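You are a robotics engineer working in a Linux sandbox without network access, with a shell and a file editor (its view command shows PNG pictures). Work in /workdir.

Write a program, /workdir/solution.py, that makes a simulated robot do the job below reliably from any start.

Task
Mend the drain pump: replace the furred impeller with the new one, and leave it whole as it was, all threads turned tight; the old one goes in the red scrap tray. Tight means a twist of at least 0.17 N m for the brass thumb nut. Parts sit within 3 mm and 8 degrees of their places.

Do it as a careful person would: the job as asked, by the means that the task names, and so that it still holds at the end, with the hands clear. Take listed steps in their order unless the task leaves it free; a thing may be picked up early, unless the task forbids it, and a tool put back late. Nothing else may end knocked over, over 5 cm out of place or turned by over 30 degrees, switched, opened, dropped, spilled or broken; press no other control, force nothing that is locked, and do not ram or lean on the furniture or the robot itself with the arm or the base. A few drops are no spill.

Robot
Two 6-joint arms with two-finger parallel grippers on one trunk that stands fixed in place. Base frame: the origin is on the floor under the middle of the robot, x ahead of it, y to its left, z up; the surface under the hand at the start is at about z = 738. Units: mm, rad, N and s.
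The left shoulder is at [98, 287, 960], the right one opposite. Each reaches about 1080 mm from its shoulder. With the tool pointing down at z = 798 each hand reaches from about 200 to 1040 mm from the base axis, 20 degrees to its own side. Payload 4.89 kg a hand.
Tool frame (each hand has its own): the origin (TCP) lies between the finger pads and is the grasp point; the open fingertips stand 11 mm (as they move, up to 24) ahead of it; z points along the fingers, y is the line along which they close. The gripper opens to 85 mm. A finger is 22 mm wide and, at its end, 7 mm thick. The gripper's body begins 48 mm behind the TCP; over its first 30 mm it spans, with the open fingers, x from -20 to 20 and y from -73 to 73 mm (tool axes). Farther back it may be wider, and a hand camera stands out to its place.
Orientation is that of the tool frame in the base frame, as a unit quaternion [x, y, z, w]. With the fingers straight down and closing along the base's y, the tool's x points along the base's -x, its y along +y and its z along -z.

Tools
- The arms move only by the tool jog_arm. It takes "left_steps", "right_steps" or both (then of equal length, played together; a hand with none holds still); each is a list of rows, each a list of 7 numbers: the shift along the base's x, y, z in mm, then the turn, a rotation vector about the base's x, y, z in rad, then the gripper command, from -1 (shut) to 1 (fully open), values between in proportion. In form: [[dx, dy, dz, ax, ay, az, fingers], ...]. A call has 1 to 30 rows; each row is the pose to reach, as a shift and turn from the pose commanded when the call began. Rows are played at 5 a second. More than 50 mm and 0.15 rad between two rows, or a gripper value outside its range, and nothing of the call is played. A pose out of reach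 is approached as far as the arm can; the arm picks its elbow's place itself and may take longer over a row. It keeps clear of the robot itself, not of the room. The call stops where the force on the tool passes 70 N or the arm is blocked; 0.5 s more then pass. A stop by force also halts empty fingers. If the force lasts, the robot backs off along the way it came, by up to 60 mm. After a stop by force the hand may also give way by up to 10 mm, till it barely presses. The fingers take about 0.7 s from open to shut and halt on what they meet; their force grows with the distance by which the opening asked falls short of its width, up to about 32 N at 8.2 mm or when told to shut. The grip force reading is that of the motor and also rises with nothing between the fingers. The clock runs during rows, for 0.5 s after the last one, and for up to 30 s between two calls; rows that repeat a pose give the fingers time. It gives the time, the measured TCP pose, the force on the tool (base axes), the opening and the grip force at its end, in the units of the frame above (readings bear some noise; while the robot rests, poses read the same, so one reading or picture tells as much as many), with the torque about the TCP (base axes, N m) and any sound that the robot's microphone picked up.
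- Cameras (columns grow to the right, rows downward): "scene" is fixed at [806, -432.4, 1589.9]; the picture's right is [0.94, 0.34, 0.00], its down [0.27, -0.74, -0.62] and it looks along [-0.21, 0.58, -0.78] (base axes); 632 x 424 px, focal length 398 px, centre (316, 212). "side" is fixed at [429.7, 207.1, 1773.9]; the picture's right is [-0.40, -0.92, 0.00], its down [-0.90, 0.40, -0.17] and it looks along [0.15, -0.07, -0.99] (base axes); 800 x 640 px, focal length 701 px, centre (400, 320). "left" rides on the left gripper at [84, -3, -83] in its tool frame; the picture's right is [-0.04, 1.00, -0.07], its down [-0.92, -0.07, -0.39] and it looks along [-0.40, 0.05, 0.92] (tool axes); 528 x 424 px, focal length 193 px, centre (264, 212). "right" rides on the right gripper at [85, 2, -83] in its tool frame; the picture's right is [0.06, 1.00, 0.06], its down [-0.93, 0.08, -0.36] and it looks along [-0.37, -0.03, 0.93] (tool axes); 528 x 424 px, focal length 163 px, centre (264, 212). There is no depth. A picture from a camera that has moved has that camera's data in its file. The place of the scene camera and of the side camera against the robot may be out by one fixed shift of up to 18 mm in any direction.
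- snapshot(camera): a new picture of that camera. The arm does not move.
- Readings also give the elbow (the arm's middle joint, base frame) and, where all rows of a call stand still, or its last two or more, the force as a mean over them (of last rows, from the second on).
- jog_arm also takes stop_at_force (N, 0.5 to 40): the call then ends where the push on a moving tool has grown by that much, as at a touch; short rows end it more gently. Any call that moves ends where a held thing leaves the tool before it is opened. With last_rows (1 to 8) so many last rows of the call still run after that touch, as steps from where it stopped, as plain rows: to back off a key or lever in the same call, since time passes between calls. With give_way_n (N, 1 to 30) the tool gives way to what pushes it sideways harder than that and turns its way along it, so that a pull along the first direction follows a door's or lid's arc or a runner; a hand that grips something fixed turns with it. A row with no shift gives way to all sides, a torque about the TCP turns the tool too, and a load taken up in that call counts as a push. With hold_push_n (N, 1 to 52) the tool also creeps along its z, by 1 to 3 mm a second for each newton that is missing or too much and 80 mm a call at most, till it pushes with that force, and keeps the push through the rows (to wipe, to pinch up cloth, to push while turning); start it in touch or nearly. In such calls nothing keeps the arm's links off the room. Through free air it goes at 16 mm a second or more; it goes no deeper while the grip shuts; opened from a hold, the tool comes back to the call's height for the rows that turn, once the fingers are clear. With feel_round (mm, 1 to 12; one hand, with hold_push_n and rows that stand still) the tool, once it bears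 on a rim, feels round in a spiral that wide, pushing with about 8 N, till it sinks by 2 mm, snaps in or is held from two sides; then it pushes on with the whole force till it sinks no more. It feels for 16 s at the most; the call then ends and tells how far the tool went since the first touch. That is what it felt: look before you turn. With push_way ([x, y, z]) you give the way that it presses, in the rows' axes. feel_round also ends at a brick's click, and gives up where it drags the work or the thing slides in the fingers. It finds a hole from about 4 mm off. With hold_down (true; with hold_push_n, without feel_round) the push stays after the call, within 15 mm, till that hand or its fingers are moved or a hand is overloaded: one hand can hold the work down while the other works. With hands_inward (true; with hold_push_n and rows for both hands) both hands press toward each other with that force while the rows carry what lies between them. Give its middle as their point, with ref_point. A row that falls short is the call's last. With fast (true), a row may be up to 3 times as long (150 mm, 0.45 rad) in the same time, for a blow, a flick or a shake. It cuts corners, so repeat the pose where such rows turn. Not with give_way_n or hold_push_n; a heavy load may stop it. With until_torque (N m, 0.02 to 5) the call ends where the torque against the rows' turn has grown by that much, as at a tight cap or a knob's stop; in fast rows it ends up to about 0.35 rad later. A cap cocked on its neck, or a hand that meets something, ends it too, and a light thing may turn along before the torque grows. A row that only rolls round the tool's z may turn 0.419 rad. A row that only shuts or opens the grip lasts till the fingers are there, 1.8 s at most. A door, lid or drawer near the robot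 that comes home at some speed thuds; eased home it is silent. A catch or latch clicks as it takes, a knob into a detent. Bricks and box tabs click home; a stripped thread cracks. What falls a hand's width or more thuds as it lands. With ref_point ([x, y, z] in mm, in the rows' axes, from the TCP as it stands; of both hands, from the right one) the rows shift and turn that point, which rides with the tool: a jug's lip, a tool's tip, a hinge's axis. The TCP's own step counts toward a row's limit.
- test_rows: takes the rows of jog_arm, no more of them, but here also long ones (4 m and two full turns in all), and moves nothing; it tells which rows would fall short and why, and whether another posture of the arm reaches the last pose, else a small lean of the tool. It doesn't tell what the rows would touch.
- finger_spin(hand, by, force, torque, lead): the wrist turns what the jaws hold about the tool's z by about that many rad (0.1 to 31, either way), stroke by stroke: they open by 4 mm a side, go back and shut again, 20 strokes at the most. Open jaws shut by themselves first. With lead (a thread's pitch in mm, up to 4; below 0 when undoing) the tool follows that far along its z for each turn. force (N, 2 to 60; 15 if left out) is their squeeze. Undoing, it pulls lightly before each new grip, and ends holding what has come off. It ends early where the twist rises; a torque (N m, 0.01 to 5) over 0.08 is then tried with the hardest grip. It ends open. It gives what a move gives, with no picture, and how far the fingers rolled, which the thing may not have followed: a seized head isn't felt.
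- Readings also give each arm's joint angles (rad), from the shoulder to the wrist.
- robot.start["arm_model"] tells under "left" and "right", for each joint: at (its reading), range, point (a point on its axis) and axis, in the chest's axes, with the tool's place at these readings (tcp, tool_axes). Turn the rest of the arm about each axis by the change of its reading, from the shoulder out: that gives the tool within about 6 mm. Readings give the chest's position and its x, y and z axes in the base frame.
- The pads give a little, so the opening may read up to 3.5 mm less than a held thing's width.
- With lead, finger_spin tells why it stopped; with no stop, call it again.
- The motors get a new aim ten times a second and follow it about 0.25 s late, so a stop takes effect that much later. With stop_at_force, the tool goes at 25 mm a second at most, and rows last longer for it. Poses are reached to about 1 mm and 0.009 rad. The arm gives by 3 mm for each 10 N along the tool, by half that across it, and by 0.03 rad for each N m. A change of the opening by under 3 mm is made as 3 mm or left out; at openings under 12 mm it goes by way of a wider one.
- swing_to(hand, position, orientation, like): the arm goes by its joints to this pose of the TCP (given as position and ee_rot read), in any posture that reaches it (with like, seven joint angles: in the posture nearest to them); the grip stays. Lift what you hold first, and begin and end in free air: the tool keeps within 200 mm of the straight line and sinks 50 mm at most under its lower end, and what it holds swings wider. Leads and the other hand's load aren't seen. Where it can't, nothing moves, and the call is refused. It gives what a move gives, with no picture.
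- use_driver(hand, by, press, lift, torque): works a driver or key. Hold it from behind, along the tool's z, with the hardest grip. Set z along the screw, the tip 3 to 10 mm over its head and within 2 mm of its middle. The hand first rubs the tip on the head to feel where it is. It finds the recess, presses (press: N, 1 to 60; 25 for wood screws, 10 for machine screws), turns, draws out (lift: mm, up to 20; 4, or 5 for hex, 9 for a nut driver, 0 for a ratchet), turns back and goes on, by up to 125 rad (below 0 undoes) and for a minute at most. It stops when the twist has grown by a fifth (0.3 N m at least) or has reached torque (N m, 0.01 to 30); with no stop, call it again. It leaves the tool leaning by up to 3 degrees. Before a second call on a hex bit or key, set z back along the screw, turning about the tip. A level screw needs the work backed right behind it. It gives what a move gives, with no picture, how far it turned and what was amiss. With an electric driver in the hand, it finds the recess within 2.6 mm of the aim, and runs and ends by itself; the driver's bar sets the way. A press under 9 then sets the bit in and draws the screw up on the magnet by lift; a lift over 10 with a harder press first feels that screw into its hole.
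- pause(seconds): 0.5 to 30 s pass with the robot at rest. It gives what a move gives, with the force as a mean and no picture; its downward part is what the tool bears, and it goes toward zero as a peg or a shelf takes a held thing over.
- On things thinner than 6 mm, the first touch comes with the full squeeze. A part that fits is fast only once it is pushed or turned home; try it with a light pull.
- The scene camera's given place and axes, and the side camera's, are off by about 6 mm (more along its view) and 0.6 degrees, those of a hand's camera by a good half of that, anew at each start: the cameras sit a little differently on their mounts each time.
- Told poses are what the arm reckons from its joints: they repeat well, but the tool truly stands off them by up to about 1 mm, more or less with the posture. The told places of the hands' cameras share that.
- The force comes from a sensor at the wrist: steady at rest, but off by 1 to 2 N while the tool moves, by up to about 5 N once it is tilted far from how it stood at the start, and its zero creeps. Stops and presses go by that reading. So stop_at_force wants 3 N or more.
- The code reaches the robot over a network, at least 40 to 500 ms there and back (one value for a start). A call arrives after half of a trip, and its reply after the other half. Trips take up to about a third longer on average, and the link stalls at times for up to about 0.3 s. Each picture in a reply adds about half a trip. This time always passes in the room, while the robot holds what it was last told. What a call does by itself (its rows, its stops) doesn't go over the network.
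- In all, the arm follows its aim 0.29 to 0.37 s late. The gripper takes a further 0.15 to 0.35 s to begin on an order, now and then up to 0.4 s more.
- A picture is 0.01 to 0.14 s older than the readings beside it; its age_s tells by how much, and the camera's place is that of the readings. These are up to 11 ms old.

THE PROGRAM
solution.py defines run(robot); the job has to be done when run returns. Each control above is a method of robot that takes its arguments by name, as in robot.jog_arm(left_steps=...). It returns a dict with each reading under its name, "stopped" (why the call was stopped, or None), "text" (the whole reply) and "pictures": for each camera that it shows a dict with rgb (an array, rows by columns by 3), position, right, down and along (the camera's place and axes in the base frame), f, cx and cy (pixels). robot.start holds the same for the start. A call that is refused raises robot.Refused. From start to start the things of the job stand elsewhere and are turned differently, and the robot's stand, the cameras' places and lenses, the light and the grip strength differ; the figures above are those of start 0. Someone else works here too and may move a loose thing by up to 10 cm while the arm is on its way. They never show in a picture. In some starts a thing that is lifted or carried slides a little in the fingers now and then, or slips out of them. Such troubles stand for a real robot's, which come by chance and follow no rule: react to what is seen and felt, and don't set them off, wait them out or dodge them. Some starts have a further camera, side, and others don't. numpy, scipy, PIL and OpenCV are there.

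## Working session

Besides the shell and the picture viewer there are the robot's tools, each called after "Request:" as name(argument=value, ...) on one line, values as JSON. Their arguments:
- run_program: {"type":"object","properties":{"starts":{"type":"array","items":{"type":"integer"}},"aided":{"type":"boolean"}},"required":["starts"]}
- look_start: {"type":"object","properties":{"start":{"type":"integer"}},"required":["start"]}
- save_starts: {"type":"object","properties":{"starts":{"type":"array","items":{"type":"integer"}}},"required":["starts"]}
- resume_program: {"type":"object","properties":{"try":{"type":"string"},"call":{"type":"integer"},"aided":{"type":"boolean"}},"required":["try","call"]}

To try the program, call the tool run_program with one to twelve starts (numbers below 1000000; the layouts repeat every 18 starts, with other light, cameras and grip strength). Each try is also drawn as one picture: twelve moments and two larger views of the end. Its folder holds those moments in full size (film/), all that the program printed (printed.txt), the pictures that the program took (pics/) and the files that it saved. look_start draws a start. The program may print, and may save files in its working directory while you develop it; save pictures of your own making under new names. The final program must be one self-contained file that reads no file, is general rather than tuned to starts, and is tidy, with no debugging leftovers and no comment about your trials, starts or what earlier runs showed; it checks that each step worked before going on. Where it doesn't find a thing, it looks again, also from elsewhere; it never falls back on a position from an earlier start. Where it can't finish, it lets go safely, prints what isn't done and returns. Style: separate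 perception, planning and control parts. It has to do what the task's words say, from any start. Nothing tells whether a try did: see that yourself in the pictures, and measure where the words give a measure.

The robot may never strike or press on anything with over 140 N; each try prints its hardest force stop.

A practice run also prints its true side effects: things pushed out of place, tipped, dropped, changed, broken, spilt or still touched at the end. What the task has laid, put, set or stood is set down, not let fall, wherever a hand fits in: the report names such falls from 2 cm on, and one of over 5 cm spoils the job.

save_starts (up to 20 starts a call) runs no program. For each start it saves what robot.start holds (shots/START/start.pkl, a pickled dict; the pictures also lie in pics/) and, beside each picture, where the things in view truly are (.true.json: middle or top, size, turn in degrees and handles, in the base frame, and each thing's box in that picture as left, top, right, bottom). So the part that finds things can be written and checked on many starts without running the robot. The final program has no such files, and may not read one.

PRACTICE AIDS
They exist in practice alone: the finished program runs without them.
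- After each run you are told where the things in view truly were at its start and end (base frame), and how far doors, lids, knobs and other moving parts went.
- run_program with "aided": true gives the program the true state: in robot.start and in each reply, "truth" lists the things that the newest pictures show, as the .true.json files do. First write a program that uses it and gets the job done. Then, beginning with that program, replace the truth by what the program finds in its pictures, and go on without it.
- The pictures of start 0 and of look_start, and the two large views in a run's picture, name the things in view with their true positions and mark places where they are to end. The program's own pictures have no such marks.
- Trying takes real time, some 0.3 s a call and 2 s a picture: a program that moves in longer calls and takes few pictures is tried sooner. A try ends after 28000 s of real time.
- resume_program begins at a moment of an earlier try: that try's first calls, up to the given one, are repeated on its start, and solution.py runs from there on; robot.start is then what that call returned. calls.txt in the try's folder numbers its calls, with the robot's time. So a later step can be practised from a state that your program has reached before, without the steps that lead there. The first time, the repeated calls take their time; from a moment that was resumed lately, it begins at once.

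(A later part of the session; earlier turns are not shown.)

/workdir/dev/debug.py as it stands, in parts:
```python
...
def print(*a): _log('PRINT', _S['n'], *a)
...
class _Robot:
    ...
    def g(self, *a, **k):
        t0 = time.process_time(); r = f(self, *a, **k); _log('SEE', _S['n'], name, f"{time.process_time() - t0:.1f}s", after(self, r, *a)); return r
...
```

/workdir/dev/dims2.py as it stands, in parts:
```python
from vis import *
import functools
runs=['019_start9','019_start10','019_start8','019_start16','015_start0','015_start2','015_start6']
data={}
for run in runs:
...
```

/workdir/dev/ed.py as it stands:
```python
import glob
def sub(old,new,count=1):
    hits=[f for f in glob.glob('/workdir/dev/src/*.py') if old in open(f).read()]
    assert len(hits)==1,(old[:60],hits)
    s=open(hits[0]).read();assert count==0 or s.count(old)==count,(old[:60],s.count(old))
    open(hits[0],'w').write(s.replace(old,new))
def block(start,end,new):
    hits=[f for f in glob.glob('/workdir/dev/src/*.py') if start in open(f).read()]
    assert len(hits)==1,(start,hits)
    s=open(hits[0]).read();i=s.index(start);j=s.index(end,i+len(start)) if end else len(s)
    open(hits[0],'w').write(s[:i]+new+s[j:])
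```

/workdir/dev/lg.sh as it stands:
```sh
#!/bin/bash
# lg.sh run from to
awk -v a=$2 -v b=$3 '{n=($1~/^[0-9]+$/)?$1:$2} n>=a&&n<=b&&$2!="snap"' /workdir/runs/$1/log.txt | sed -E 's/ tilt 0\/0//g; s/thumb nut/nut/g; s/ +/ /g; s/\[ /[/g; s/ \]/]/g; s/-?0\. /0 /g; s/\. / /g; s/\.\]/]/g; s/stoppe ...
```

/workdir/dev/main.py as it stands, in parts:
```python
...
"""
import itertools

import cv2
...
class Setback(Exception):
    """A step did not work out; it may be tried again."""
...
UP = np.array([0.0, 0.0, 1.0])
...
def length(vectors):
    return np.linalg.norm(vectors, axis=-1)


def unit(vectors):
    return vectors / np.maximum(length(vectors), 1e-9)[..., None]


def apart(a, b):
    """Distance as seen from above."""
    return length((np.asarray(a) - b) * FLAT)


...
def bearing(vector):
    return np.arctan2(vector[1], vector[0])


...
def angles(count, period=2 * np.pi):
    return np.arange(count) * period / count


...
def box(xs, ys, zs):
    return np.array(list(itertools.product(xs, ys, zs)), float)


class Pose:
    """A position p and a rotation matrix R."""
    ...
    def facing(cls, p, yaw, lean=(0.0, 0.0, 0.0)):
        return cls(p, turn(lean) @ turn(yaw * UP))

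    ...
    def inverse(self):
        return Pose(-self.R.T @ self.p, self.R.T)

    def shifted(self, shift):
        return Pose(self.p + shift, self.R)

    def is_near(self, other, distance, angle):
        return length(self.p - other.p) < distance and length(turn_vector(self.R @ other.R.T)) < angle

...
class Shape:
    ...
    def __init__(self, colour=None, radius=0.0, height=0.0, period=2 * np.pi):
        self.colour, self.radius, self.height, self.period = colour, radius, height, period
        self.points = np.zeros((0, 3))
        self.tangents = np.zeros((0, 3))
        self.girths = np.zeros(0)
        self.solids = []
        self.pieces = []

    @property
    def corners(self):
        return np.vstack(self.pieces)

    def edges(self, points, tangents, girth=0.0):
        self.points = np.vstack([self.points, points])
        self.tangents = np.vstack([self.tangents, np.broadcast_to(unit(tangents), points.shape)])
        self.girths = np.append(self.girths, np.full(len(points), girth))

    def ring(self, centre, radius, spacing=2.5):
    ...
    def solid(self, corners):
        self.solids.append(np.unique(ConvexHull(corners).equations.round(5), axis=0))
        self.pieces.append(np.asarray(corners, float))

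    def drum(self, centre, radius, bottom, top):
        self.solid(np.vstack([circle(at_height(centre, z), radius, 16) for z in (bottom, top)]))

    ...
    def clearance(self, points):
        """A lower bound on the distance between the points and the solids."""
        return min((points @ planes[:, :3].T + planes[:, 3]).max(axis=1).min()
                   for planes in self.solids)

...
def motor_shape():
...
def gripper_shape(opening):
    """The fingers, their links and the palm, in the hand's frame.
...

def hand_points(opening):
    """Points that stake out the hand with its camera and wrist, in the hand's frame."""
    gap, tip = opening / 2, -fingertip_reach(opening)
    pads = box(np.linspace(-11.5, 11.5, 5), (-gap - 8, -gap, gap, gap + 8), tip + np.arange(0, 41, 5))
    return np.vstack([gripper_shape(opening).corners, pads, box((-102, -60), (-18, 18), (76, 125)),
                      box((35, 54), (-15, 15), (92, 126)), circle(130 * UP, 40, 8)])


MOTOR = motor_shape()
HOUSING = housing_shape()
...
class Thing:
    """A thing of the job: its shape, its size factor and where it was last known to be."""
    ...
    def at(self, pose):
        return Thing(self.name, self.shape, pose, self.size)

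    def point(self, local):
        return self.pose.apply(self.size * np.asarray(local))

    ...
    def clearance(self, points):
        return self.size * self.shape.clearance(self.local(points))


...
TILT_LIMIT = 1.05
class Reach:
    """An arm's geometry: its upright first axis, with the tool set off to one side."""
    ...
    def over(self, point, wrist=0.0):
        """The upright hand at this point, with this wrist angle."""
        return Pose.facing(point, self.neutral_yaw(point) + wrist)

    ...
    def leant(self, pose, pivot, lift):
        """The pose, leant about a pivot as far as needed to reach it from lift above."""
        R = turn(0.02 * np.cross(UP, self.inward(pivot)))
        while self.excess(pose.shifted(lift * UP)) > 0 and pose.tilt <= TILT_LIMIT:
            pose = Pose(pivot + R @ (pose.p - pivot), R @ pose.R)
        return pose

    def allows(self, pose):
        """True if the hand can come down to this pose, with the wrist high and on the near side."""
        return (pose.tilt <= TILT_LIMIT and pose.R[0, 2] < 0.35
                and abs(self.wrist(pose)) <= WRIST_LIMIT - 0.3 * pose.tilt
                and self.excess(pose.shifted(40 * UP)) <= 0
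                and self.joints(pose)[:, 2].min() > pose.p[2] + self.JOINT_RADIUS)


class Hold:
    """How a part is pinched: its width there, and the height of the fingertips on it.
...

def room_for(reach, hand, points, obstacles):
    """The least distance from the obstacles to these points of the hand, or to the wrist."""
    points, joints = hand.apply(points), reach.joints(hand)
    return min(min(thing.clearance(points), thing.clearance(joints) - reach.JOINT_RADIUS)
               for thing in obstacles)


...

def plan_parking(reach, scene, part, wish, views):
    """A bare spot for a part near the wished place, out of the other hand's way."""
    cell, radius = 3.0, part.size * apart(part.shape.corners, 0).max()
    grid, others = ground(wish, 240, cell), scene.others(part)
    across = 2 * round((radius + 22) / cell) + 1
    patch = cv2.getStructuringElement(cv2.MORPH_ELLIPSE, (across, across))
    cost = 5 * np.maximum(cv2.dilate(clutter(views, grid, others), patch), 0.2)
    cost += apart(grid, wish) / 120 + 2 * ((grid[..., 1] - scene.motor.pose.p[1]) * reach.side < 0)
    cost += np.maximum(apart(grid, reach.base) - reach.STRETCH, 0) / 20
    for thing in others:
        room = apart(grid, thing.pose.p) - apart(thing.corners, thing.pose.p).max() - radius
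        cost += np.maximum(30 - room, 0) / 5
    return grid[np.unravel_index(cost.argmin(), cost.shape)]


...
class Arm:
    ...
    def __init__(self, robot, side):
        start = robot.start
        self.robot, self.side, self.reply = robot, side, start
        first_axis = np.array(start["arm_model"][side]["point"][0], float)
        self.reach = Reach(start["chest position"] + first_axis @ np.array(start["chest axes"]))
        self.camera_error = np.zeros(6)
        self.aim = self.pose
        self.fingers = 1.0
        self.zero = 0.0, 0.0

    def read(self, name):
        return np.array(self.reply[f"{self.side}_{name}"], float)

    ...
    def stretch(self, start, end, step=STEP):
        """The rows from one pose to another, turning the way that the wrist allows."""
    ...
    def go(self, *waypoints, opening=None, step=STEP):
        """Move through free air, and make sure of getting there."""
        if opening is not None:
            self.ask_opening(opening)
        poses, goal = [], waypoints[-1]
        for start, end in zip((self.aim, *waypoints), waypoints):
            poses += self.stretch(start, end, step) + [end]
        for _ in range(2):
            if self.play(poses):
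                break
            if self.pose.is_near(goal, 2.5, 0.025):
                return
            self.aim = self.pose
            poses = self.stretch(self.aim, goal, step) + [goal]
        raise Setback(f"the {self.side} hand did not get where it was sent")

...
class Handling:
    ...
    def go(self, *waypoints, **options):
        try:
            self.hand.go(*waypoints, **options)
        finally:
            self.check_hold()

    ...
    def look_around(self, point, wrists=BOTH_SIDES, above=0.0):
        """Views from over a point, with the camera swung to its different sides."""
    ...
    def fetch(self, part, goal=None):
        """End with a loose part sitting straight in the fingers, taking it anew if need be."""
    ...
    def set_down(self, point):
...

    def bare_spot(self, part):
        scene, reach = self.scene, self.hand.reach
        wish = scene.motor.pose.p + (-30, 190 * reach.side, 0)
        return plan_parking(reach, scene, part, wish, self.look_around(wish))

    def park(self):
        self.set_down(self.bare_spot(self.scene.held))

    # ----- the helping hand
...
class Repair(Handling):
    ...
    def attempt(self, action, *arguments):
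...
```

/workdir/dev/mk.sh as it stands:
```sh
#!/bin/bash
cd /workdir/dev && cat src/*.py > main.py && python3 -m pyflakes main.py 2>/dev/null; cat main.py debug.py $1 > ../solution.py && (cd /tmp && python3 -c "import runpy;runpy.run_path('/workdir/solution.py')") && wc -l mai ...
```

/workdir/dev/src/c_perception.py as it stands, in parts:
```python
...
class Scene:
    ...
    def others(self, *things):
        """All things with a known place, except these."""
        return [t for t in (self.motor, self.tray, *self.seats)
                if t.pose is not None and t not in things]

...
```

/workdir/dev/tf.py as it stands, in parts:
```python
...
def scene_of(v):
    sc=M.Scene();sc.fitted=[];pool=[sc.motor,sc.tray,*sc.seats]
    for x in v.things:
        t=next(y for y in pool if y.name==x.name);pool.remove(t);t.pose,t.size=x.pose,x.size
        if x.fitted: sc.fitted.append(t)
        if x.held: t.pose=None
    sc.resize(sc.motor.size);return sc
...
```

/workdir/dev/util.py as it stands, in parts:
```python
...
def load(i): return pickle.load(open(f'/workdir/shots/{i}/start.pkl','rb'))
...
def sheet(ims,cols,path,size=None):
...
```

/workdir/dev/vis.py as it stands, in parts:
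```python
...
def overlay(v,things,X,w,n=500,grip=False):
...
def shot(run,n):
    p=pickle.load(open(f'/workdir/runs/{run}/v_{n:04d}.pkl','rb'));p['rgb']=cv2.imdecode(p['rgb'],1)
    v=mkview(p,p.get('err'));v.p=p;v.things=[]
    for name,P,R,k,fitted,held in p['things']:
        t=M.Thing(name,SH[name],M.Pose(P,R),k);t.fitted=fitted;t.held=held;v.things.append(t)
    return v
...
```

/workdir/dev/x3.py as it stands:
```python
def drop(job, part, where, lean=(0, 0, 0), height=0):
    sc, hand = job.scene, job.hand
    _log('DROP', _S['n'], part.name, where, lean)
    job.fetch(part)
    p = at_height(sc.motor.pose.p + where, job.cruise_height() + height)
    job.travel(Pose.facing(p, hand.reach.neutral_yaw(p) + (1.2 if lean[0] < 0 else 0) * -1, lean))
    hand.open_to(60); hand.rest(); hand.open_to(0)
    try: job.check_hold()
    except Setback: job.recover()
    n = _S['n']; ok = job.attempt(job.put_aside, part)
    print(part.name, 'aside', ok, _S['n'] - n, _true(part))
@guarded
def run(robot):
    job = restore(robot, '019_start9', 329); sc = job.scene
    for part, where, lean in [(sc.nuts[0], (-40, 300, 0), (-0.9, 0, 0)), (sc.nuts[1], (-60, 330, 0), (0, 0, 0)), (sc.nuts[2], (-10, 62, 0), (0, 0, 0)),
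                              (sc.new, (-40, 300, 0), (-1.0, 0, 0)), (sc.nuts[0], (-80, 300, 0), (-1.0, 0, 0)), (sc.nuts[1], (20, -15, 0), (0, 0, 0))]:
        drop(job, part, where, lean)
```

```bash
cd /workdir/dev; grep -E "^(DROP|SEE|PRINT)" ../runs/020_start9/log.txt | tr -s ' ' | sed 's/thumb //g' | cut -c1-170; ./lg.sh 020_start9 370 378 170;  ./lg.sh 020_start9 519 525 230; ./lg.sh 020_start9 541 546 200
```

```text
DROP 329 nut (-40, 300, 0) (-0.9, 0, 0)
SEE 333 find 0.8s True 0.89 nut [743.2 303.5 757.6] err [ 0.2 -0.5 -0.4] yaw 0.0 tilt 0/0
SEE 335 confirm 0.0s True 0.85 nut [743.1 303.6 758. ] err [ 0.1 -0.4 -0. ] yaw -0.0 tilt 0/0
SEE 341 see_held 0.0s believed nut [742.9 303.7 783. ] err [-0.1 -0.3 -0. ] yaw -0.0 tilt 0/0 | seen 0.82 nut [742.9 303.7 783. ] err [-0.1 -0.3 -0. ] yaw -0.0 tilt 0/0 i
SEE 353 find 3.3s False 0.01 nut [729.1 388.8 756.4] err [ 20.1 129.8 -1.6] yaw -0.0 tilt 0/0
SEE 362 find 3.4s True 0.60 nut [517.5 368.1 745. ] err [-0.5 1.1 3. ] yaw -0.0 tilt 0/90
SEE 370 find 6.4s True 0.60 nut [522.1 370.9 747.5] err [-0.5 0.9 1.8] yaw 0.0 tilt 30/90
SEE 373 confirm 0.1s True 0.37 nut [522. 371.3 747.5] err [-0.6 1. 1.7] yaw 0.0 tilt 31/90
PRINT 377 setback: the fingers missed the nut
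SEE 384 find 4.6s True 0.64 nut [518.1 370. 742.1] err [-0.9 1. 0.1] yaw -0.0 tilt 0/90
SEE 392 find 5.6s True 0.59 nut [523.6 361.6 756.4] err [-1.4 0.8 3.1] yaw -0.0 tilt 90/90
SEE 395 confirm 0.1s True 0.64 nut [523.7 361.6 756.5] err [-1.4 0.8 3.3] yaw -0.0 tilt 90/90
SEE 416 find 8.1s True 0.89 nut [740.7 309.2 757.4] err [-0.3 0.2 -0.6] yaw -0.0 tilt 0/0
SEE 424 find 6.5s True 0.86 nut [740.5 309.1 757.6] err [-0.5 0.1 -0.4] yaw -0.0 tilt 0/0
PRINT 424 nut aside True 76 nut [740.5 309.1 757.6] err [-0.5 0.1 -0.4] yaw -0.0 tilt 0/0
DROP 424 nut (-60, 330, 0) (0, 0, 0)
SEE 429 find 0.9s True 0.89 nut [709.1 258.2 757.3] err [ 0.1 -0.8 -0.7] yaw 0.0 tilt 0/0
SEE 431 confirm 0.0s True 0.86 nut [709. 258.2 757.9] err [ 0. -0.8 -0.1] yaw -0.0 tilt 0/0
SEE 437 see_held 0.0s believed nut [708.7 258.5 783. ] err [-0.3 -0.5 0. ] yaw -0.0 tilt 0/0 | seen 0.79 nut [708.7 258.5 783. ] err [-0.3 -0.5 0. ] yaw -0.0 tilt 0/0 inh
SEE 448 find 5.1s True 0.89 nut [709.2 444.6 757.9] err [ 0.2 -0.4 -0.1] yaw -0.0 tilt 0/0
SEE 456 find 5.7s True 0.87 nut [709.2 444.7 757.5] err [ 0.2 -0.3 -0.5] yaw -0.0 tilt 0/0
PRINT 456 nut aside True 12 nut [709.2 444.7 757.5] err [ 0.2 -0.3 -0.5] yaw -0.0 tilt 0/0
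DROP 456 nut (-10, 62, 0) (0, 0, 0)
SEE 461 find 0.9s True 0.88 nut [788.6 268.5 757.2] err [-0.4 -0.5 -0.8] yaw 0.0 tilt 0/0
SEE 463 confirm 0.0s True 0.86 nut [788.5 268.4 757.7] err [-0.5 -0.6 -0.3] yaw 0.0 tilt 0/0
SEE 469 see_held 0.0s believed nut [789.6 268.7 782.4] err [-0.4 -0.3 0.4] yaw 0.0 tilt 0/0 | seen 0.84 nut [789.6 268.7 782.4] err [-0.4 -0.3 0.4] yaw 0.0 tilt 0/0 inhan
SEE 480 find 9.6s True 0.74 nut [668.8 232.4 774.1] err [-0.2 0.4 -1. ] yaw -0.0 tilt 180/180
SEE 488 find 4.7s True 0.74 nut [669. 232.4 774.8] err [-0. 0.4 -0.4] yaw -0.0 tilt 180/180
SEE 492 confirm 0.1s True 0.69 nut [669. 232.3 774.9] err [-0.1 0.4 -0.4] yaw -0.0 tilt 180/180
SEE 513 find 9.3s True 0.55 nut [712.4 260.8 767.8] err [ 1. -1.6 3.3] yaw -0.0 tilt 91/90
SEE 521 find 5.7s True 0.62 nut [712.3 260.9 768.6] err [ 0.7 -1.5 4.4] yaw 0.0 tilt 90/90
PRINT 524 setback: the left hand did not get where it was sent
SEE 532 find 9.6s True 0.56 nut [722.6 254.3 759. ] err [ 1.2 -1.8 2.6] yaw 0.0 tilt 27/90
SEE 540 find 5.8s True 0.63 nut [712.3 261. 768.6] err [ 0.7 -1.3 4.3] yaw 0.0 tilt 90/90
SEE 544 confirm 0.1s True 0.79 nut [712.3 261. 768.7] err [ 0.6 -1.4 4.5] yaw 0.0 tilt 90/90
PRINT 546 setback: the fingers met something on their way to the nut
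SEE 553 find 9.9s True 0.56 nut [712.5 260.9 767.7] err [ 1. -1.4 3. ] yaw -0.0 tilt 92/90
SEE 561 find 5.8s True 0.62 nut [712.3 261. 768.5] err [ 0.8 -1.4 4.4] yaw -0.0 tilt 90/90
SEE 564 confirm 0.1s True 0.64 nut [712.4 261.1 768.5] err [ 0.8 -1.3 4.3] yaw 0.0 tilt 90/90
SEE 585 find 9.9s True 0.89 nut [719.8 253.3 756.3] err [-0.2 -0.7 -1.7] yaw 0.0 tilt 0/0
SEE 593 find 6.3s True 0.85 nut [719.8 253.5 757.4] err [-0.2 -0.5 -0.6] yaw -0.0 tilt 0/0
PRINT 593 nut aside True 117 nut [719.8 253.5 757.4] err [-0.2 -0.5 -0.6] yaw -0.0 tilt 0/0
DROP 593 new impeller (-40, 300, 0) (-1.0, 0, 0)
SEE 598 find 6.7s True 0.63 new impeller [624.5 -3.5 754.5] err [4. 0.4 3.5] yaw -3.3 tilt 26/29
SEE 601 confirm 0.0s False -0.10 new impeller [624.5 -3.5 754.5] err [51. 23.4 -0.5] yaw 25.7 tilt 26/0
PRINT CRASH Traceback (most recent call last):
SEE 370 find 6.4s True 0.60 nut [522.1 370.9 747.5] err [-0.5 0.9 1.8] yaw 0.0 tilt 30/90
 371 t810 l 5 [0 0 85.7 0 0 0 0.6] -> [517.4 368.2 930.8] w-2.20 F [-0.1 0.7 0.2] T -0.01 o 70.1 g 0.1 H1
 372 t816 l 26 [-19.7 -12.8 -133.4 -0.5 -0.5 2.5 -0.2] -> [497.4 355.5 797] w0.50 F [1.1 0.6 0.8] T 0.03 o 31.9 g 0.1 H1
SEE 373 confirm 0.1s True 0.37 nut [522 371.3 747.5] err [-0.6 1 1.7] yaw 0.0 tilt 31/90
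 374 t818 l 2 [1.2 0.8 -2.7 0 0 0 -0.2] -> [498.8 356.2 793.9] w0.49 F [1.3 0.6 0.7] T 0.04 o 31.9 g 0.0 H1
 375 t821 l 8 [9.3 5.9 -19.1 0 0 0 -0.2] stop_at_force=5 -> [508.3 362.4 775.3] w0.48 F [0.6 0.9 0.6] T 0.0 o 31.9 g 0.1 H1
 376 t822 l 2 [0 0 0 0 0 0 -0.2] -> [508.3 362.3 775.3] w0.48 F [0.5 0.8 0.6] T -0.01 o 31.9 g 0.1 H1
 377 t824 l 1 [0 0 0 0 0 0 -1] -> [508.3 362.3 775.4] w0.48 F [0.9 0.7 1] T 0.01 o 17.1 g 73.2 H1
PRINT 377 setback: the fingers missed the nut
 378 t826 l 1 [0 0 0 0 0 0 -0.2] -> [508.3 362.3 775.4] w0.48 F [0.9 0.7 0.7] T 0.01 o 32.5 g 0.0 H1
 520 t1121 l 5 [0 0 0 0 0 -1.5 0.6] -> [718 252.2 845.4] w-2.20 F [-0.7 -0.1 1.2] T 0.01 o 70.1 g 0.1 H2
SEE 521 find 5.7s True 0.62 nut [712.3 260.9 768.6] err [0.7 -1.5 4.4] yaw 0.0 tilt 90/90
 522 t1129 l 5 [0 0 87.1 0 0 0 0.6] -> [717.7 252.2 932.4] w-2.20 F [-0.4 0 0.6] T 0.0 o 70.1 g 0.1 H1
 523 t1133 l 16 [12.7 -23 -125.8 0.6 -0.1 1.2 -0.2] -> [733.1 226.1 813.9] w-0.76 F [1.5 -3.6 17.7] T 0.01 o 31.9 g 0.1 H1
 524 t1134 l 2 [-2.4 2.3 -7.5 0 0 0 -0.2] -> [732.7 226.2 814.1] w-0.76 F [1.3 -6.8 33.7] T -0.06 o 31.9 g 0.1 H1
PRINT 524 setback: the left hand did not get where it was sent
 525 t1136 l 1 [0 0 0 0 0 0 -0.1] -> [732.6 226.4 814.4] w-0.76 F [1.1 -6.2 33.3] T -0.11 o 40.0 g 0.0 H1
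 541 t1174 l 5 [0 0 78.2 0 0 0 0.6] -> [718.6 251.9 923.5] w-2.20 F [-1 0.1 0.6] T 0.0 o 70.1 g 0.1 H2
 542 t1181 l 30 [6.2 -12.1 0 0.1 -0.5 3.9 -0.2] -> [724.6 239.7 923] w1.85 F [-0.3 0 1] T 0.0 o 31.9 g 0.1 H2
 543 t1184 l 9 [0.6 -1.2 -112.4 0.1 -0.1 0.4 -0.2] -> [725.4 238.8 811] w2.25 F [0.2 0 1.1] T 0.02 o 31.9 g 0.0 H2
SEE 544 confirm 0.1s True 0.79 nut [712.3 261 768.7] err [0.6 -1.4 4.5] yaw 0.0 tilt 90/90
 545 t1185 l 2 [-0.5 0.6 -2.7 0 0 0 -0.2] -> [724.6 238.8 808.1] w2.25 F [0.5 -0.3 1.1] T 0.03 o 31.9 g 0.0 H1
 546 t1187 l 8 [-2.9 5.1 -21.2 0 0 0 -0.2] stop_at_force=5 -> [724.2 241.5 797.7] w2.25 F [0.5 0.3 2.1] T 0.03 o 31.9 g 0.0 H2 STOP 7 the force on the tool changed by as much as was asked
PRINT 546 setback: the fingers met something on their way to the nut
```

```bash
cd /workdir/dev; cat > e.py <<'E'
from ed import *
block("def hand_points(opening):","MOTOR = motor_shape()",'''def hand_shape(opening):
    """The gripper with its camera, the box opposite and the wrist."""
    shape = gripper_shape(opening)
    shape.solid(box((-102, -20), (-18, 18), (76, 125)))
    shape.solid(box((20, 54), (-15, 15), (92, 126)))
    shape.drum(UP, 42, 90, 200)
    return shape


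''')
sub('''        self.pieces = []

    @property
    def corners(self):
        return np.vstack(self.pieces)
''','''        self.pieces = []

    @functools.cached_property
    def corners(self):
        """The solids' corners, with points between them where they lie far apart."""
        points = list(self.pieces)
        for corners in self.pieces:
            for a, b in itertools.combinations(corners, 2) if len(corners) <= 12 else ():
                points.append(np.linspace(a, b, 2 + int(length(b - a) / 12))[1:-1])
        return np.vstack(points)
''')
sub("import itertools\n","import functools\nimport itertools\n")
block("def room_for(","def plan_parking(",'''def room_for(reach, hand, obstacles):
    """The least distance from the obstacles to the hand or the wrist behind it."""
    points, joints = hand.corners, reach.joints(hand.pose)
    near = [thing for thing in obstacles if apart(thing.pose.p, hand.pose.p) < 300]
    return min([thing.clearance(joints) - reach.JOINT_RADIUS for thing in obstacles]
               + [min(thing.clearance(points), hand.clearance(thing.corners)) for thing in near])


def plan_grasp(reach, part, obstacles, failed, goal=None):
    """A hold on a part and the hand's pose for it, as nearly along the part's axis as can be.

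    Poses like those that have failed are passed over. goal is where the part is to go.
    """
    twists, floor = bearing(UP @ part.pose.R) + angles(24), part.lowest + 1.5
    for hold in (Hold(part), Hold(part, rough=True)):
        opened, shut = (Thing("hand", hand_shape(width)) for width in (hold.opening, hold.width))
        for pitch in np.arange(0, 2.7, 0.1):
            options = []
            for twist, way in itertools.product(twists, (1, -1) if pitch else (1,)):
                grasp = hold.grasp(twist, way * pitch)
                lift = max(0.0, floor - shut.at(part.pose @ grasp).lowest)
                pose = (part.pose @ grasp).shifted(lift * UP)
                slope, hand = abs(pose.R[2, 1]), opened.at(pose)
                if (lift > 12 or slope > (0.15 if lift else 0.5) or not reach.allows(pose)
                        or any(pose.is_near(other, 15, 0.5) for other in failed)
                        or hand.clearance(part.corners) < 1):
                    continue
                wrist = max(abs(reach.wrist(at @ grasp)) for at in (part.pose, goal or part.pose))
                room = room_for(reach, hand, obstacles)
                if room > 2 + 5 * pose.tilt:
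                    options.append((wrist + 4 * slope + 2 * pose.R[2, 0] - min(room, 30) / 10, pose))
            if options:
                return hold, min(options, key=first)[1]
    raise Setback(f"the hand can't get at the {part.name}")


def plan_set_down(reach, start, part, hold, point, obstacles):
    """The pose of the hand that has its part on a point, as nearly upright as can be."""
    in_hand, hand = start.inverse() @ part.pose, Thing("hand", hand_shape(hold.width))
    for tilt in np.linspace(TILT_LIMIT - 0.01, 0, 6):
        options = []
        for yaw in angles(24):
            upright = Pose.facing(point, yaw) @ in_hand.inverse()
            pose = Pose.facing(point, upright.yaw, unit(upright.lean) * min(upright.tilt, tilt))
            pose = reach.leant(pose.shifted(point - part.at(pose @ in_hand).middle), point, 80)
            pose = pose.shifted((point[2] - min(part.at(pose @ in_hand).lowest, hand.at(pose).lowest)) * UP)
            room = room_for(reach, hand.at(pose.shifted(5 * UP)), obstacles)
            if reach.allows(pose) and room > 2 + 5 * pose.tilt:
                roll = abs(reach.wrist(pose) - np.clip(reach.wrist(start), -1.6, 1.6))
                options.append((roll - min(room, 40) / 10 - 2 * reach.side * pose.R[1, 2], pose))
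        if options:
            return min(options, key=first)[1]
    raise Setback(f"the hand has no room to set the {part.name} down")


''')
sub("def plan_parking(reach, scene, part, wish, views):","def plan_parking(reach, scene, part, wish, margin, views):")
sub("cost += np.maximum(30 - room, 0) / 5","cost += np.maximum(margin - room, 0) / 5")
sub('''    def bare_spot(self, part):''','''    def bare_spot(self, part, margin=35.0):''')
sub("plan_parking(reach, scene, part, wish, self.look_around(wish))","plan_parking(reach, scene, part, wish, margin, self.look_around(wish))")
sub('''        self.set_down(self.bare_spot(self.scene.held))
''','''        """Set the held part down where it has room to topple."""
        self.set_down(self.bare_spot(self.scene.held, margin=60.0))
''')
sub('''        poses, goal = [], waypoints[-1]
''','''        poses, goal, force = [], waypoints[-1], self.read("contact_force")
''')
sub('''            self.aim = self.pose
            poses = self.stretch(self.aim, goal, step) + [goal]
''','''            self.aim = self.pose
            if length(self.read("contact_force")) > length(force) + 8:
                break
            poses = self.stretch(self.aim, goal, step) + [goal]
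''')
E
python3 e.py; cat > t.py <<'E'
from tf import *
v=shot('020_start9',544);sc=scene_of(v);t=min(sc.nuts,key=lambda x:M.apart(x.pose.p,[712,261,0]))
s=load(9);R=M.Reach(s['chest position']+np.array(s['arm_model']['left']['point'][0])@np.array(s['chest axes']));print(R.base)
print([len(x.corners) for x in (M.MOTOR,M.HOUSING,M.NUT,M.TRAY,M.hand_shape(30))])
h=M.Thing('h',M.hand_shape(32),M.Pose([724.2,241.5,797.7],v.gripper.pose.R));print([(o.name,round(M.room_for(R,h,[o]),1)) for o in sc.others()])
f=[]
for i in range(3):
    t0=time.time();hold,p=M.plan_grasp(R,t,sc.others(t),f);f.append(p);print(time.time()-t0,p.p,p.R[:,2],R.wrist(p),M.room_for(R,h.at(p),sc.others(t)))
t0=time.time();g=M.plan_set_down(R,p,t,hold,np.array([700,330,sc.floor]),sc.others(t));print(time.time()-t0,g.p,g.R[:,2],R.wrist(g))
sheet([overlay(v,sc.others(),t.middle,90,600)],1,'a.png')
E
python3 t.py
```

```text
[ 60.1 420.  960.1]
[860, 280, 64, 828, 1256]
[('pump', np.float64(-13.9)), ('scrap tray', np.float64(202.7)), ('housing', np.float64(78.4)), ('furred impeller', np.float64(207.3)), ('new impeller', np.float64(144.5)), ('thumb nut', np.float64(21.6)), ('thumb nut', np.float64(135.0)), ('thumb nut', np.float64(5.0))]
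0.07757258415222168 [721.6 244.8 786.8] [ 0.1 -0.2  1. ] -0.913035681219164 9.381096247568859
0.08550810813903809 [717.9 251.3 787.4] [-0.1  0.1  1. ] 2.1028176803965986 7.392322710921171
0.07363724708557129 [717.  252.9 787. ] [-0.1  0.2  1. ] -1.0739407068038611 16.342082850887678
0.07534670829772949 [689.7 340.3 805.9] [-0.6  0.6  0.5] -1.2014413932725447
```

View /workdir/dev/a.png

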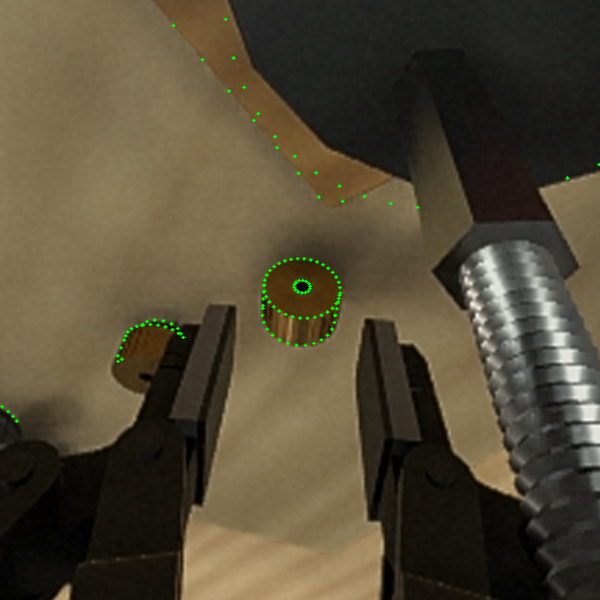

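```bash
cd /workdir/dev; python3 - <<'E'
s=open('x3.py').read()
s=s.replace("    job.fetch(part)\n","    if not job.attempt(job.fetch, part): return\n")
i=s.index("    for part, where, lean in")
s=s[:i]+'''    for part, where, lean in [(sc.new, (-140, -60, 0), (-1.0, 0, 0)), (sc.nuts[1], (20, -15, 0), (0, 0, 0)), (sc.new, (25, 15, 0), (0, 0, 0)), (sc.housing, (-60, 330, 0), (-0.9, 0, 0)),
                              (sc.housing, (-25, 60, 0), (0, 0, 0)), (sc.nuts[0], (-60, 20, 0), (0, 0, 0))]:
        drop(job, part, where, lean)
'''
open('x3.py','w').write(s)
E
./mk.sh "resume.py x3.py"
```

```text
1936 main.py
```

Request:
resume_program(try="019_start9", call=329, aided=true)

```text
start 9: the program ran to its end; ended at 4004 s after 1035 calls; force stops 0; side effects: none; picture: runs/021_start9/film.png
truly, at the start (base frame, mm): pump motor middle [769.0, 114.0, 813.0], turned -111.0 degrees; pump housing middle [770.0, 114.0, 852.0], turned -111.0 degrees; new impeller middle [620.0, -5.0, 766.0], turned -145.0 degrees; brass thumb nut middle [814.0, 97.0, 866.0], turned -170.0 degrees; brass thumb nut middle [762.0, 161.0, 865.0], turned -111.0 degrees; brass thumb nut middle [733.0, 84.0, 866.0], turned -12.0 degrees; furred impeller middle [769.0, 114.0, 841.0], turned -111.0 degrees; drain scrap top [818.0, -132.0, 762.0], turned -86.0 degrees; red scrap tray middle [818.0, -132.0, 771.0], turned -86.0 degrees
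truly, at the end (base frame, mm): pump motor middle [770.0, 115.0, 813.0], turned -110.0 degrees; pump housing middle [766.0, 175.0, 852.0], turned 165.0 degrees; new impeller middle [649.0, 263.0, 770.0], turned 34.0 degrees; brass thumb nut middle [673.0, 252.0, 768.0], turned 61.0 degrees; brass thumb nut middle [964.0, -57.0, 766.0], turned -10.0 degrees; brass thumb nut middle [789.0, 269.0, 766.0], turned -71.0 degrees; furred impeller middle [813.0, -126.0, 774.0], turned -14.0 degrees; drain scrap top [819.0, -131.0, 762.0], turned -86.0 degrees; drain pump work board middle [780.0, 57.0, 752.0], turned -82.0 degrees; drain pump leaflet middle [1046.0, 96.0, 879.0], turned -82.0 degrees; red scrap tray middle [819.0, -131.0, 771.0], turned -86.0 degrees; yellow t-shirt middle [746.0, -616.0, 778.0], its own corners (two of the hem, then the upper outer ends) [[669.0, -632.0, 748.0], [739.0, -613.0, 747.0], [809.0, -706.0, 747.0], [681.0, -548.0, 747.0]], the middle of its top edge [832.0, -626.0, 751.0], 21% lying open
362 new impeller aside True 13 new impeller [655.5  51.  757.5] err [ 0.5 -0.  -0.5] yaw 0.5 tilt 0/0
432 setback: the thumb nut can't be found
480 setback: the thumb nut can't be found
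541 setback: the thumb nut can't be found
602 setback: the thumb nut can't be found
633 setback: the hand can't get at the thumb nut
695 setback: the thumb nut can't be found
739 setback: the hand can't get at the thumb nut
801 setback: the thumb nut can't be found
803 thumb nut aside False 422 thumb nut [972.2 -59.5 751.7] err [ 2.4  0.5 -1.6] yaw -0.0 tilt 36/134
864 new impeller aside True 34 new impeller [655.2 265.2 757.4] err [ 0.2 -0.8 -0.6] yaw 0.1 tilt 0/0
908 setback: the housing can't be found
935 setback: the housing can't be found
962 setback: the housing can't be found
989 setback: the housing can't be found
1012 setback: the housing slipped out of the fingers
1026 housing aside True 143 housing [719.8 378.2 756.9] err [-0.2  0.2 -1.1] yaw 0.3 tilt 0/0
1080 setback: the housing can't be found
1107 setback: the housing can't be found
1134 setback: the housing can't be found
1161 setback: the housing can't be found
1188 setback: the housing can't be found
1215 setback: the housing can't be found
1242 setback: the housing can't be found
1269 setback: the housing can't be found
1271 housing aside False 216 housing [743.3 174.7 756.4] err [-22.7  -0.3 -27.6] yaw -165.0 tilt 0/49
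1350 setback: the thumb nut slipped out of the fingers
1364 thumb nut aside True 74 thumb nut [673.2 252.3 754.5] err [ 0.2  0.3 -3.5] yaw -0.0 tilt 0/172
```

```bash
cd /workdir/dev; grep -E "^(DROP|SEE|PRINT)" ../runs/021_start9/log.txt | tr -s ' ' | sed 's/thumb //g; s/yaw [-0-9.]* //' | awk '($2>375 && $2<435) || ($2>615 && $2<635) || ($2>880 && $2<910)|| ($2>985 && $2<1082) || $2>1270' | grep -v see_held | cut -c1-110; grep -h leaflet -A12 ../shots/9/pics/000_scene.true.json | tr -d ' \n' | cut -c1-400
```

```text
SEE 385 find 8.8s False 0.00 nut [789.5 99.4 756.4] err [ 0.5 -169.6 -1.6] tilt 0/0
SEE 398 find 3.0s True 0.46 nut [973. -61.7 765.2] err [0.8 1.1 5.3] tilt 86/134
SEE 406 find 4.8s False 0.35 nut [973. -61.7 765.2] err [0.8 1.1 5.3] tilt 86/134
SEE 411 find 2.7s True 0.55 nut [971.1 -60.4 754.1] err [1.7 0.4 0.6] tilt 37/134
SEE 419 find 4.5s False 0.43 nut [971.1 -60.4 754.1] err [1.7 0.4 0.6] tilt 37/134
SEE 432 find 7.6s False 0.49 nut [971.1 -60.4 754.1] err [1.7 0.4 0.6] tilt 37/134
PRINT 432 setback: the nut can't be found
SEE 616 find 4.4s False 0.34 nut [963.7 -56.4 744.7] err [-0.3 0.6 -4.3] tilt 0/134
SEE 625 find 2.5s True 0.47 nut [974.1 -56.6 765.7] err [1.5 0.6 5.7] tilt 88/134
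SEE 633 find 4.6s True 0.42 nut [973. -68.1 749.4] err [ 4.6 -4.9 -4.7] tilt 44/134
PRINT 633 setback: the hand can't get at the nut
SEE 887 find 144.5s False 0.01 housing [709.3 397.4 756.4] err [-126.7 39.4 29.4] tilt 0/145
SEE 908 find 384.9s False -0.01 housing [709.3 397.4 756.4] err [-126.7 39.4 29.4] tilt 0/145
PRINT 908 setback: the housing can't be found
SEE 989 find 438.6s False -0.02 housing [709.3 397.4 756.4] err [-126.7 39.4 29.4] tilt 0/145
PRINT 989 setback: the housing can't be found
SEE 995 find 163.4s True 0.65 housing [850.3 366. 806.6] err [10.4 3.7 27.3] tilt 144/145
SEE 1003 find 64.4s True 0.48 housing [850.8 364.6 809.7] err [ 1.5 4.3 30. ] tilt 145/145
SEE 1006 confirm 0.1s True 0.37 housing [850.5 365. 809. ] err [ 1.4 4.1 29.8] tilt 145/145
PRINT 1012 setback: the housing slipped out of the fingers
SEE 1018 find 139.2s True 0.78 housing [719.5 378.1 756.8] err [-0.5 0.1 -1.2] tilt 0/0
SEE 1026 find 71.6s True 0.81 housing [719.8 378.2 756.9] err [-0.2 0.2 -1.1] tilt 0/0
PRINT 1026 housing aside True 143 housing [719.8 378.2 756.9] err [-0.2 0.2 -1.1] tilt 0/0
DROP 1026 housing (-25, 60, 0) (0, 0, 0)
SEE 1031 find 171.9s True 0.78 housing [719.9 378.1 756.6] err [-0.1 0.1 -1.4] tilt 0/0
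SEE 1039 find 69.7s True 0.81 housing [719.9 378.3 757. ] err [-0.1 0.3 -1. ] tilt 0/0
SEE 1042 confirm 0.1s True 0.81 housing [719.9 378.3 757. ] err [-0.1 0.3 -1. ] tilt 0/0
SEE 1059 find 332.6s False 0.08 housing [743.3 174.7 756.4] err [-22.7 -0.3 -27.6] tilt 0/49
SEE 1080 find 326.6s False 0.02 housing [743.3 174.7 756.4] err [-22.7 -0.3 -27.6] tilt 0/49
PRINT 1080 setback: the housing can't be found
PRINT 1271 housing aside False 216 housing [743.3 174.7 756.4] err [-22.7 -0.3 -27.6] tilt 0/49
DROP 1271 nut (-60, 20, 0) (0, 0, 0)
SEE 1275 find 0.9s True 0.89 nut [743.2 303.8 757.3] err [ 0.2 -0.2 -0.7] tilt 0/0
SEE 1277 confirm 0.0s True 0.85 nut [743.1 303.9 757.8] err [ 0.1 -0.1 -0.2] tilt 0/0
SEE 1294 find 8.7s True 0.77 nut [695.2 238.9 753. ] err [ 0.2 -0.1 -5. ] tilt 0/180
SEE 1302 find 5.6s True 0.74 nut [695.4 239. 774.8] err [ 0.4 0. -0.4] tilt 180/180
SEE 1306 confirm 0.1s True 0.65 nut [695.4 239. 774.8] err [ 0.4 -0. -0.4] tilt 180/180
SEE 1327 find 9.6s True 0.56 nut [726.5 336.3 767.6] err [ 1.8 -1.3 3.3] tilt 91/90
SEE 1335 find 5.9s True 0.61 nut [726. 336.5 768.4] err [ 1.2 -1.1 4.2] tilt 90/90
SEE 1338 confirm 0.1s True 0.57 nut [726. 336.5 768.3] err [ 1.3 -1.1 4.2] tilt 90/90
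PRINT 1350 setback: the nut slipped out of the fingers
SEE 1356 find 9.0s True 0.83 nut [672.8 256.7 757.2] err [ 0.2 1.2 -3.2] tilt 19/172
SEE 1364 find 4.8s True 0.73 nut [673.2 252.3 754.5] err [ 0.2 0.3 -3.5] tilt 0/172
PRINT 1364 nut aside True 74 nut [673.2 252.3 754.5] err [ 0.2 0.3 -3.5] tilt 0/172
```

```bash
cd /workdir/dev; ./lg.sh 021_start9 1006 1012 190; ./lg.sh 021_start9 1340 1351 190; cat > t.py <<'E'
from tf import *
R='021_start9';ims=[]
def show(n,X,w,name=None):
    v=shot(R,n);ims.append(overlay(v,[],np.array(X,float),w,380))
show(417,(972,-60,757),90);show(419,(972,-60,757),30);show(1362,(673,252,768),30);show(1364,(673,252,768),60)
show(1059,(766,175,852),100);show(1057,(766,175,852),100);show(887,(836,358,790),100);show(1003,(836,358,790),80)
sheet(ims,4,'a.png')
print([x for x in shot(R,417).p['truth'] if 'leaf' in x['name'] or 'board' in x['name']])
E
python3 t.py
```

```text
SEE 1006 confirm 0.1s True 0.37 housing [850.5 365 809] err [1.4 4.1 29.8] yaw -167.4 tilt 145/145
 1007 t2602 l 2 [2.1 -0.9 -2.6 0 0 0 0.6] -> [813.4 368.9 824.3] w0.05 F [-0.3 0.8 0] T -0.02 o 67.6 g 0.0 H1
 1008 t2605 l 8 [15.8 -4.3 -14.6 0 0 0 0.6] stop_at_force=5 -> [828.5 365.3 808.8] w0.06 F [-0.8 0.5 0.2] T 0.04 o 67.6 g 0.1 H1
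 1009 t2606 l 2 [0 0 0 0 0 0 0.6] -> [828.5 365.4 809] w0.06 F [-0.7 0.6 0.1] T 0.04 o 67.6 g 0.0 H1
 1010 t2608 l 1 [0 0 0 0 0 0 -1] -> [828.4 365.3 810.1] w0.06 F [-0.3 0.9 2.8] T -0.02 o 56.1 g 72.5 H1
 1011 t2610 l 4 [0 0 25 0 0 0 -1] -> [828.4 365.4 834.2] w0.06 F [-0.4 0.2 -0.6] T 0.03 o 56.1 g 71.8 H2
 1012 t2612 l 8 [0 0 160.7 0 0 0 -1] -> [828.5 365.3 938.2] w0.06 F [0.1 0.3 -1] T 0.01 o 3.1 g 1.8 H1 STOP 5 the held thing left the tool
PRINT 1012 setback: the housing slipped out of the fingers
 1340 t3959 l 8 [-6.8 7.3 -19.6 0 0 0 -0.2] stop_at_force=5 -> [741.2 319.3 785.1] w-0.70 F [-0.4 0 0.3] T -0.01 o 31.9 g 0.0 H1
 1341 t3960 l 2 [0 0 0 0 0 0 -0.2] -> [741.2 319.1 785.2] w-0.70 F [-0.6 -0.1 0.3] T -0.01 o 31.9 g 0.1 H1
 1342 t3962 l 1 [0 0 0 0 0 0 -1] -> [741.2 319.1 785.2] w-0.70 F [-0.5 0 0.4] T 0.0 o 22.0 g 73.7 H2
 1343 t3963 l 4 [0 0 25 0 0 0 -1] -> [741.3 319.3 809.8] w-0.70 F [-0.5 1.1 -0.8] T 0.01 o 22.0 g 73.8 H2
 1344 t3966 l 7 [0 0 128.1 0 0 0 -1] -> [741.2 319.2 938.1] w-0.70 F [0.2 0.5 -0.1] T 0.03 o 22.0 g 73.6 H1
 1345 t3968 l 7 [-1.7 -15.9 -14.1 -0.4 -0.3 -0.1 -1] -> [739.3 303 923.6] w-1.00 F [-1.4 -0.2 -0.9] T 0.01 o 22.0 g 73.6 H2
 1347 t3970 l 6 [0 0 0 0 0 2 -1] -> [739.2 302.9 923.5] w1.00 F [-1 0 -0.2] T 0.0 o 22.0 g 73.6 H2
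 1349 t3973 l 3 [0 0 31.2 0 0 0 -1] -> [739.6 302.8 955.7] w1.00 F [-1.1 0 -0.3] T -0.01 o 22.0 g 74.0 H2
 1350 t3975 l 21 [-11.4 44.3 -104.6 0.1 -1.2 -1.6 -1] -> [734.5 321.6 955.2] w0.13 F [-1.3 0.7 -0.6] T 0.04 o 0.0 g 58.6 H2 heard: thud STOP 7 the held thing left the tool
PRINT 1350 setback: the nut slipped out of the fingers
 1351 t3976 l 1 [0 0 0 0 0 0 -0.2] -> [734.6 321.9 955.1] w0.13 F [-1.3 0.2 -0.2] T 0.07 o 31.9 g 0.1 H2
[{'name': 'drain pump work board', 'centre': [780.0, 57.0, 752.0], 'size': [827.0, 315.0, 12.0], 'yaw': -82.0, 'tilt': 0, 'foot_top_z': [746.0, 758.0]}, {'name': 'drain pump leaflet', 'centre': [1046.0, 96.0, 879.0], 'size': [420.0, 193.0, 265.0], 'yaw': -82.0, 'tilt': 0, 'foot_top_z': [746.0, 1011.0]}]
```

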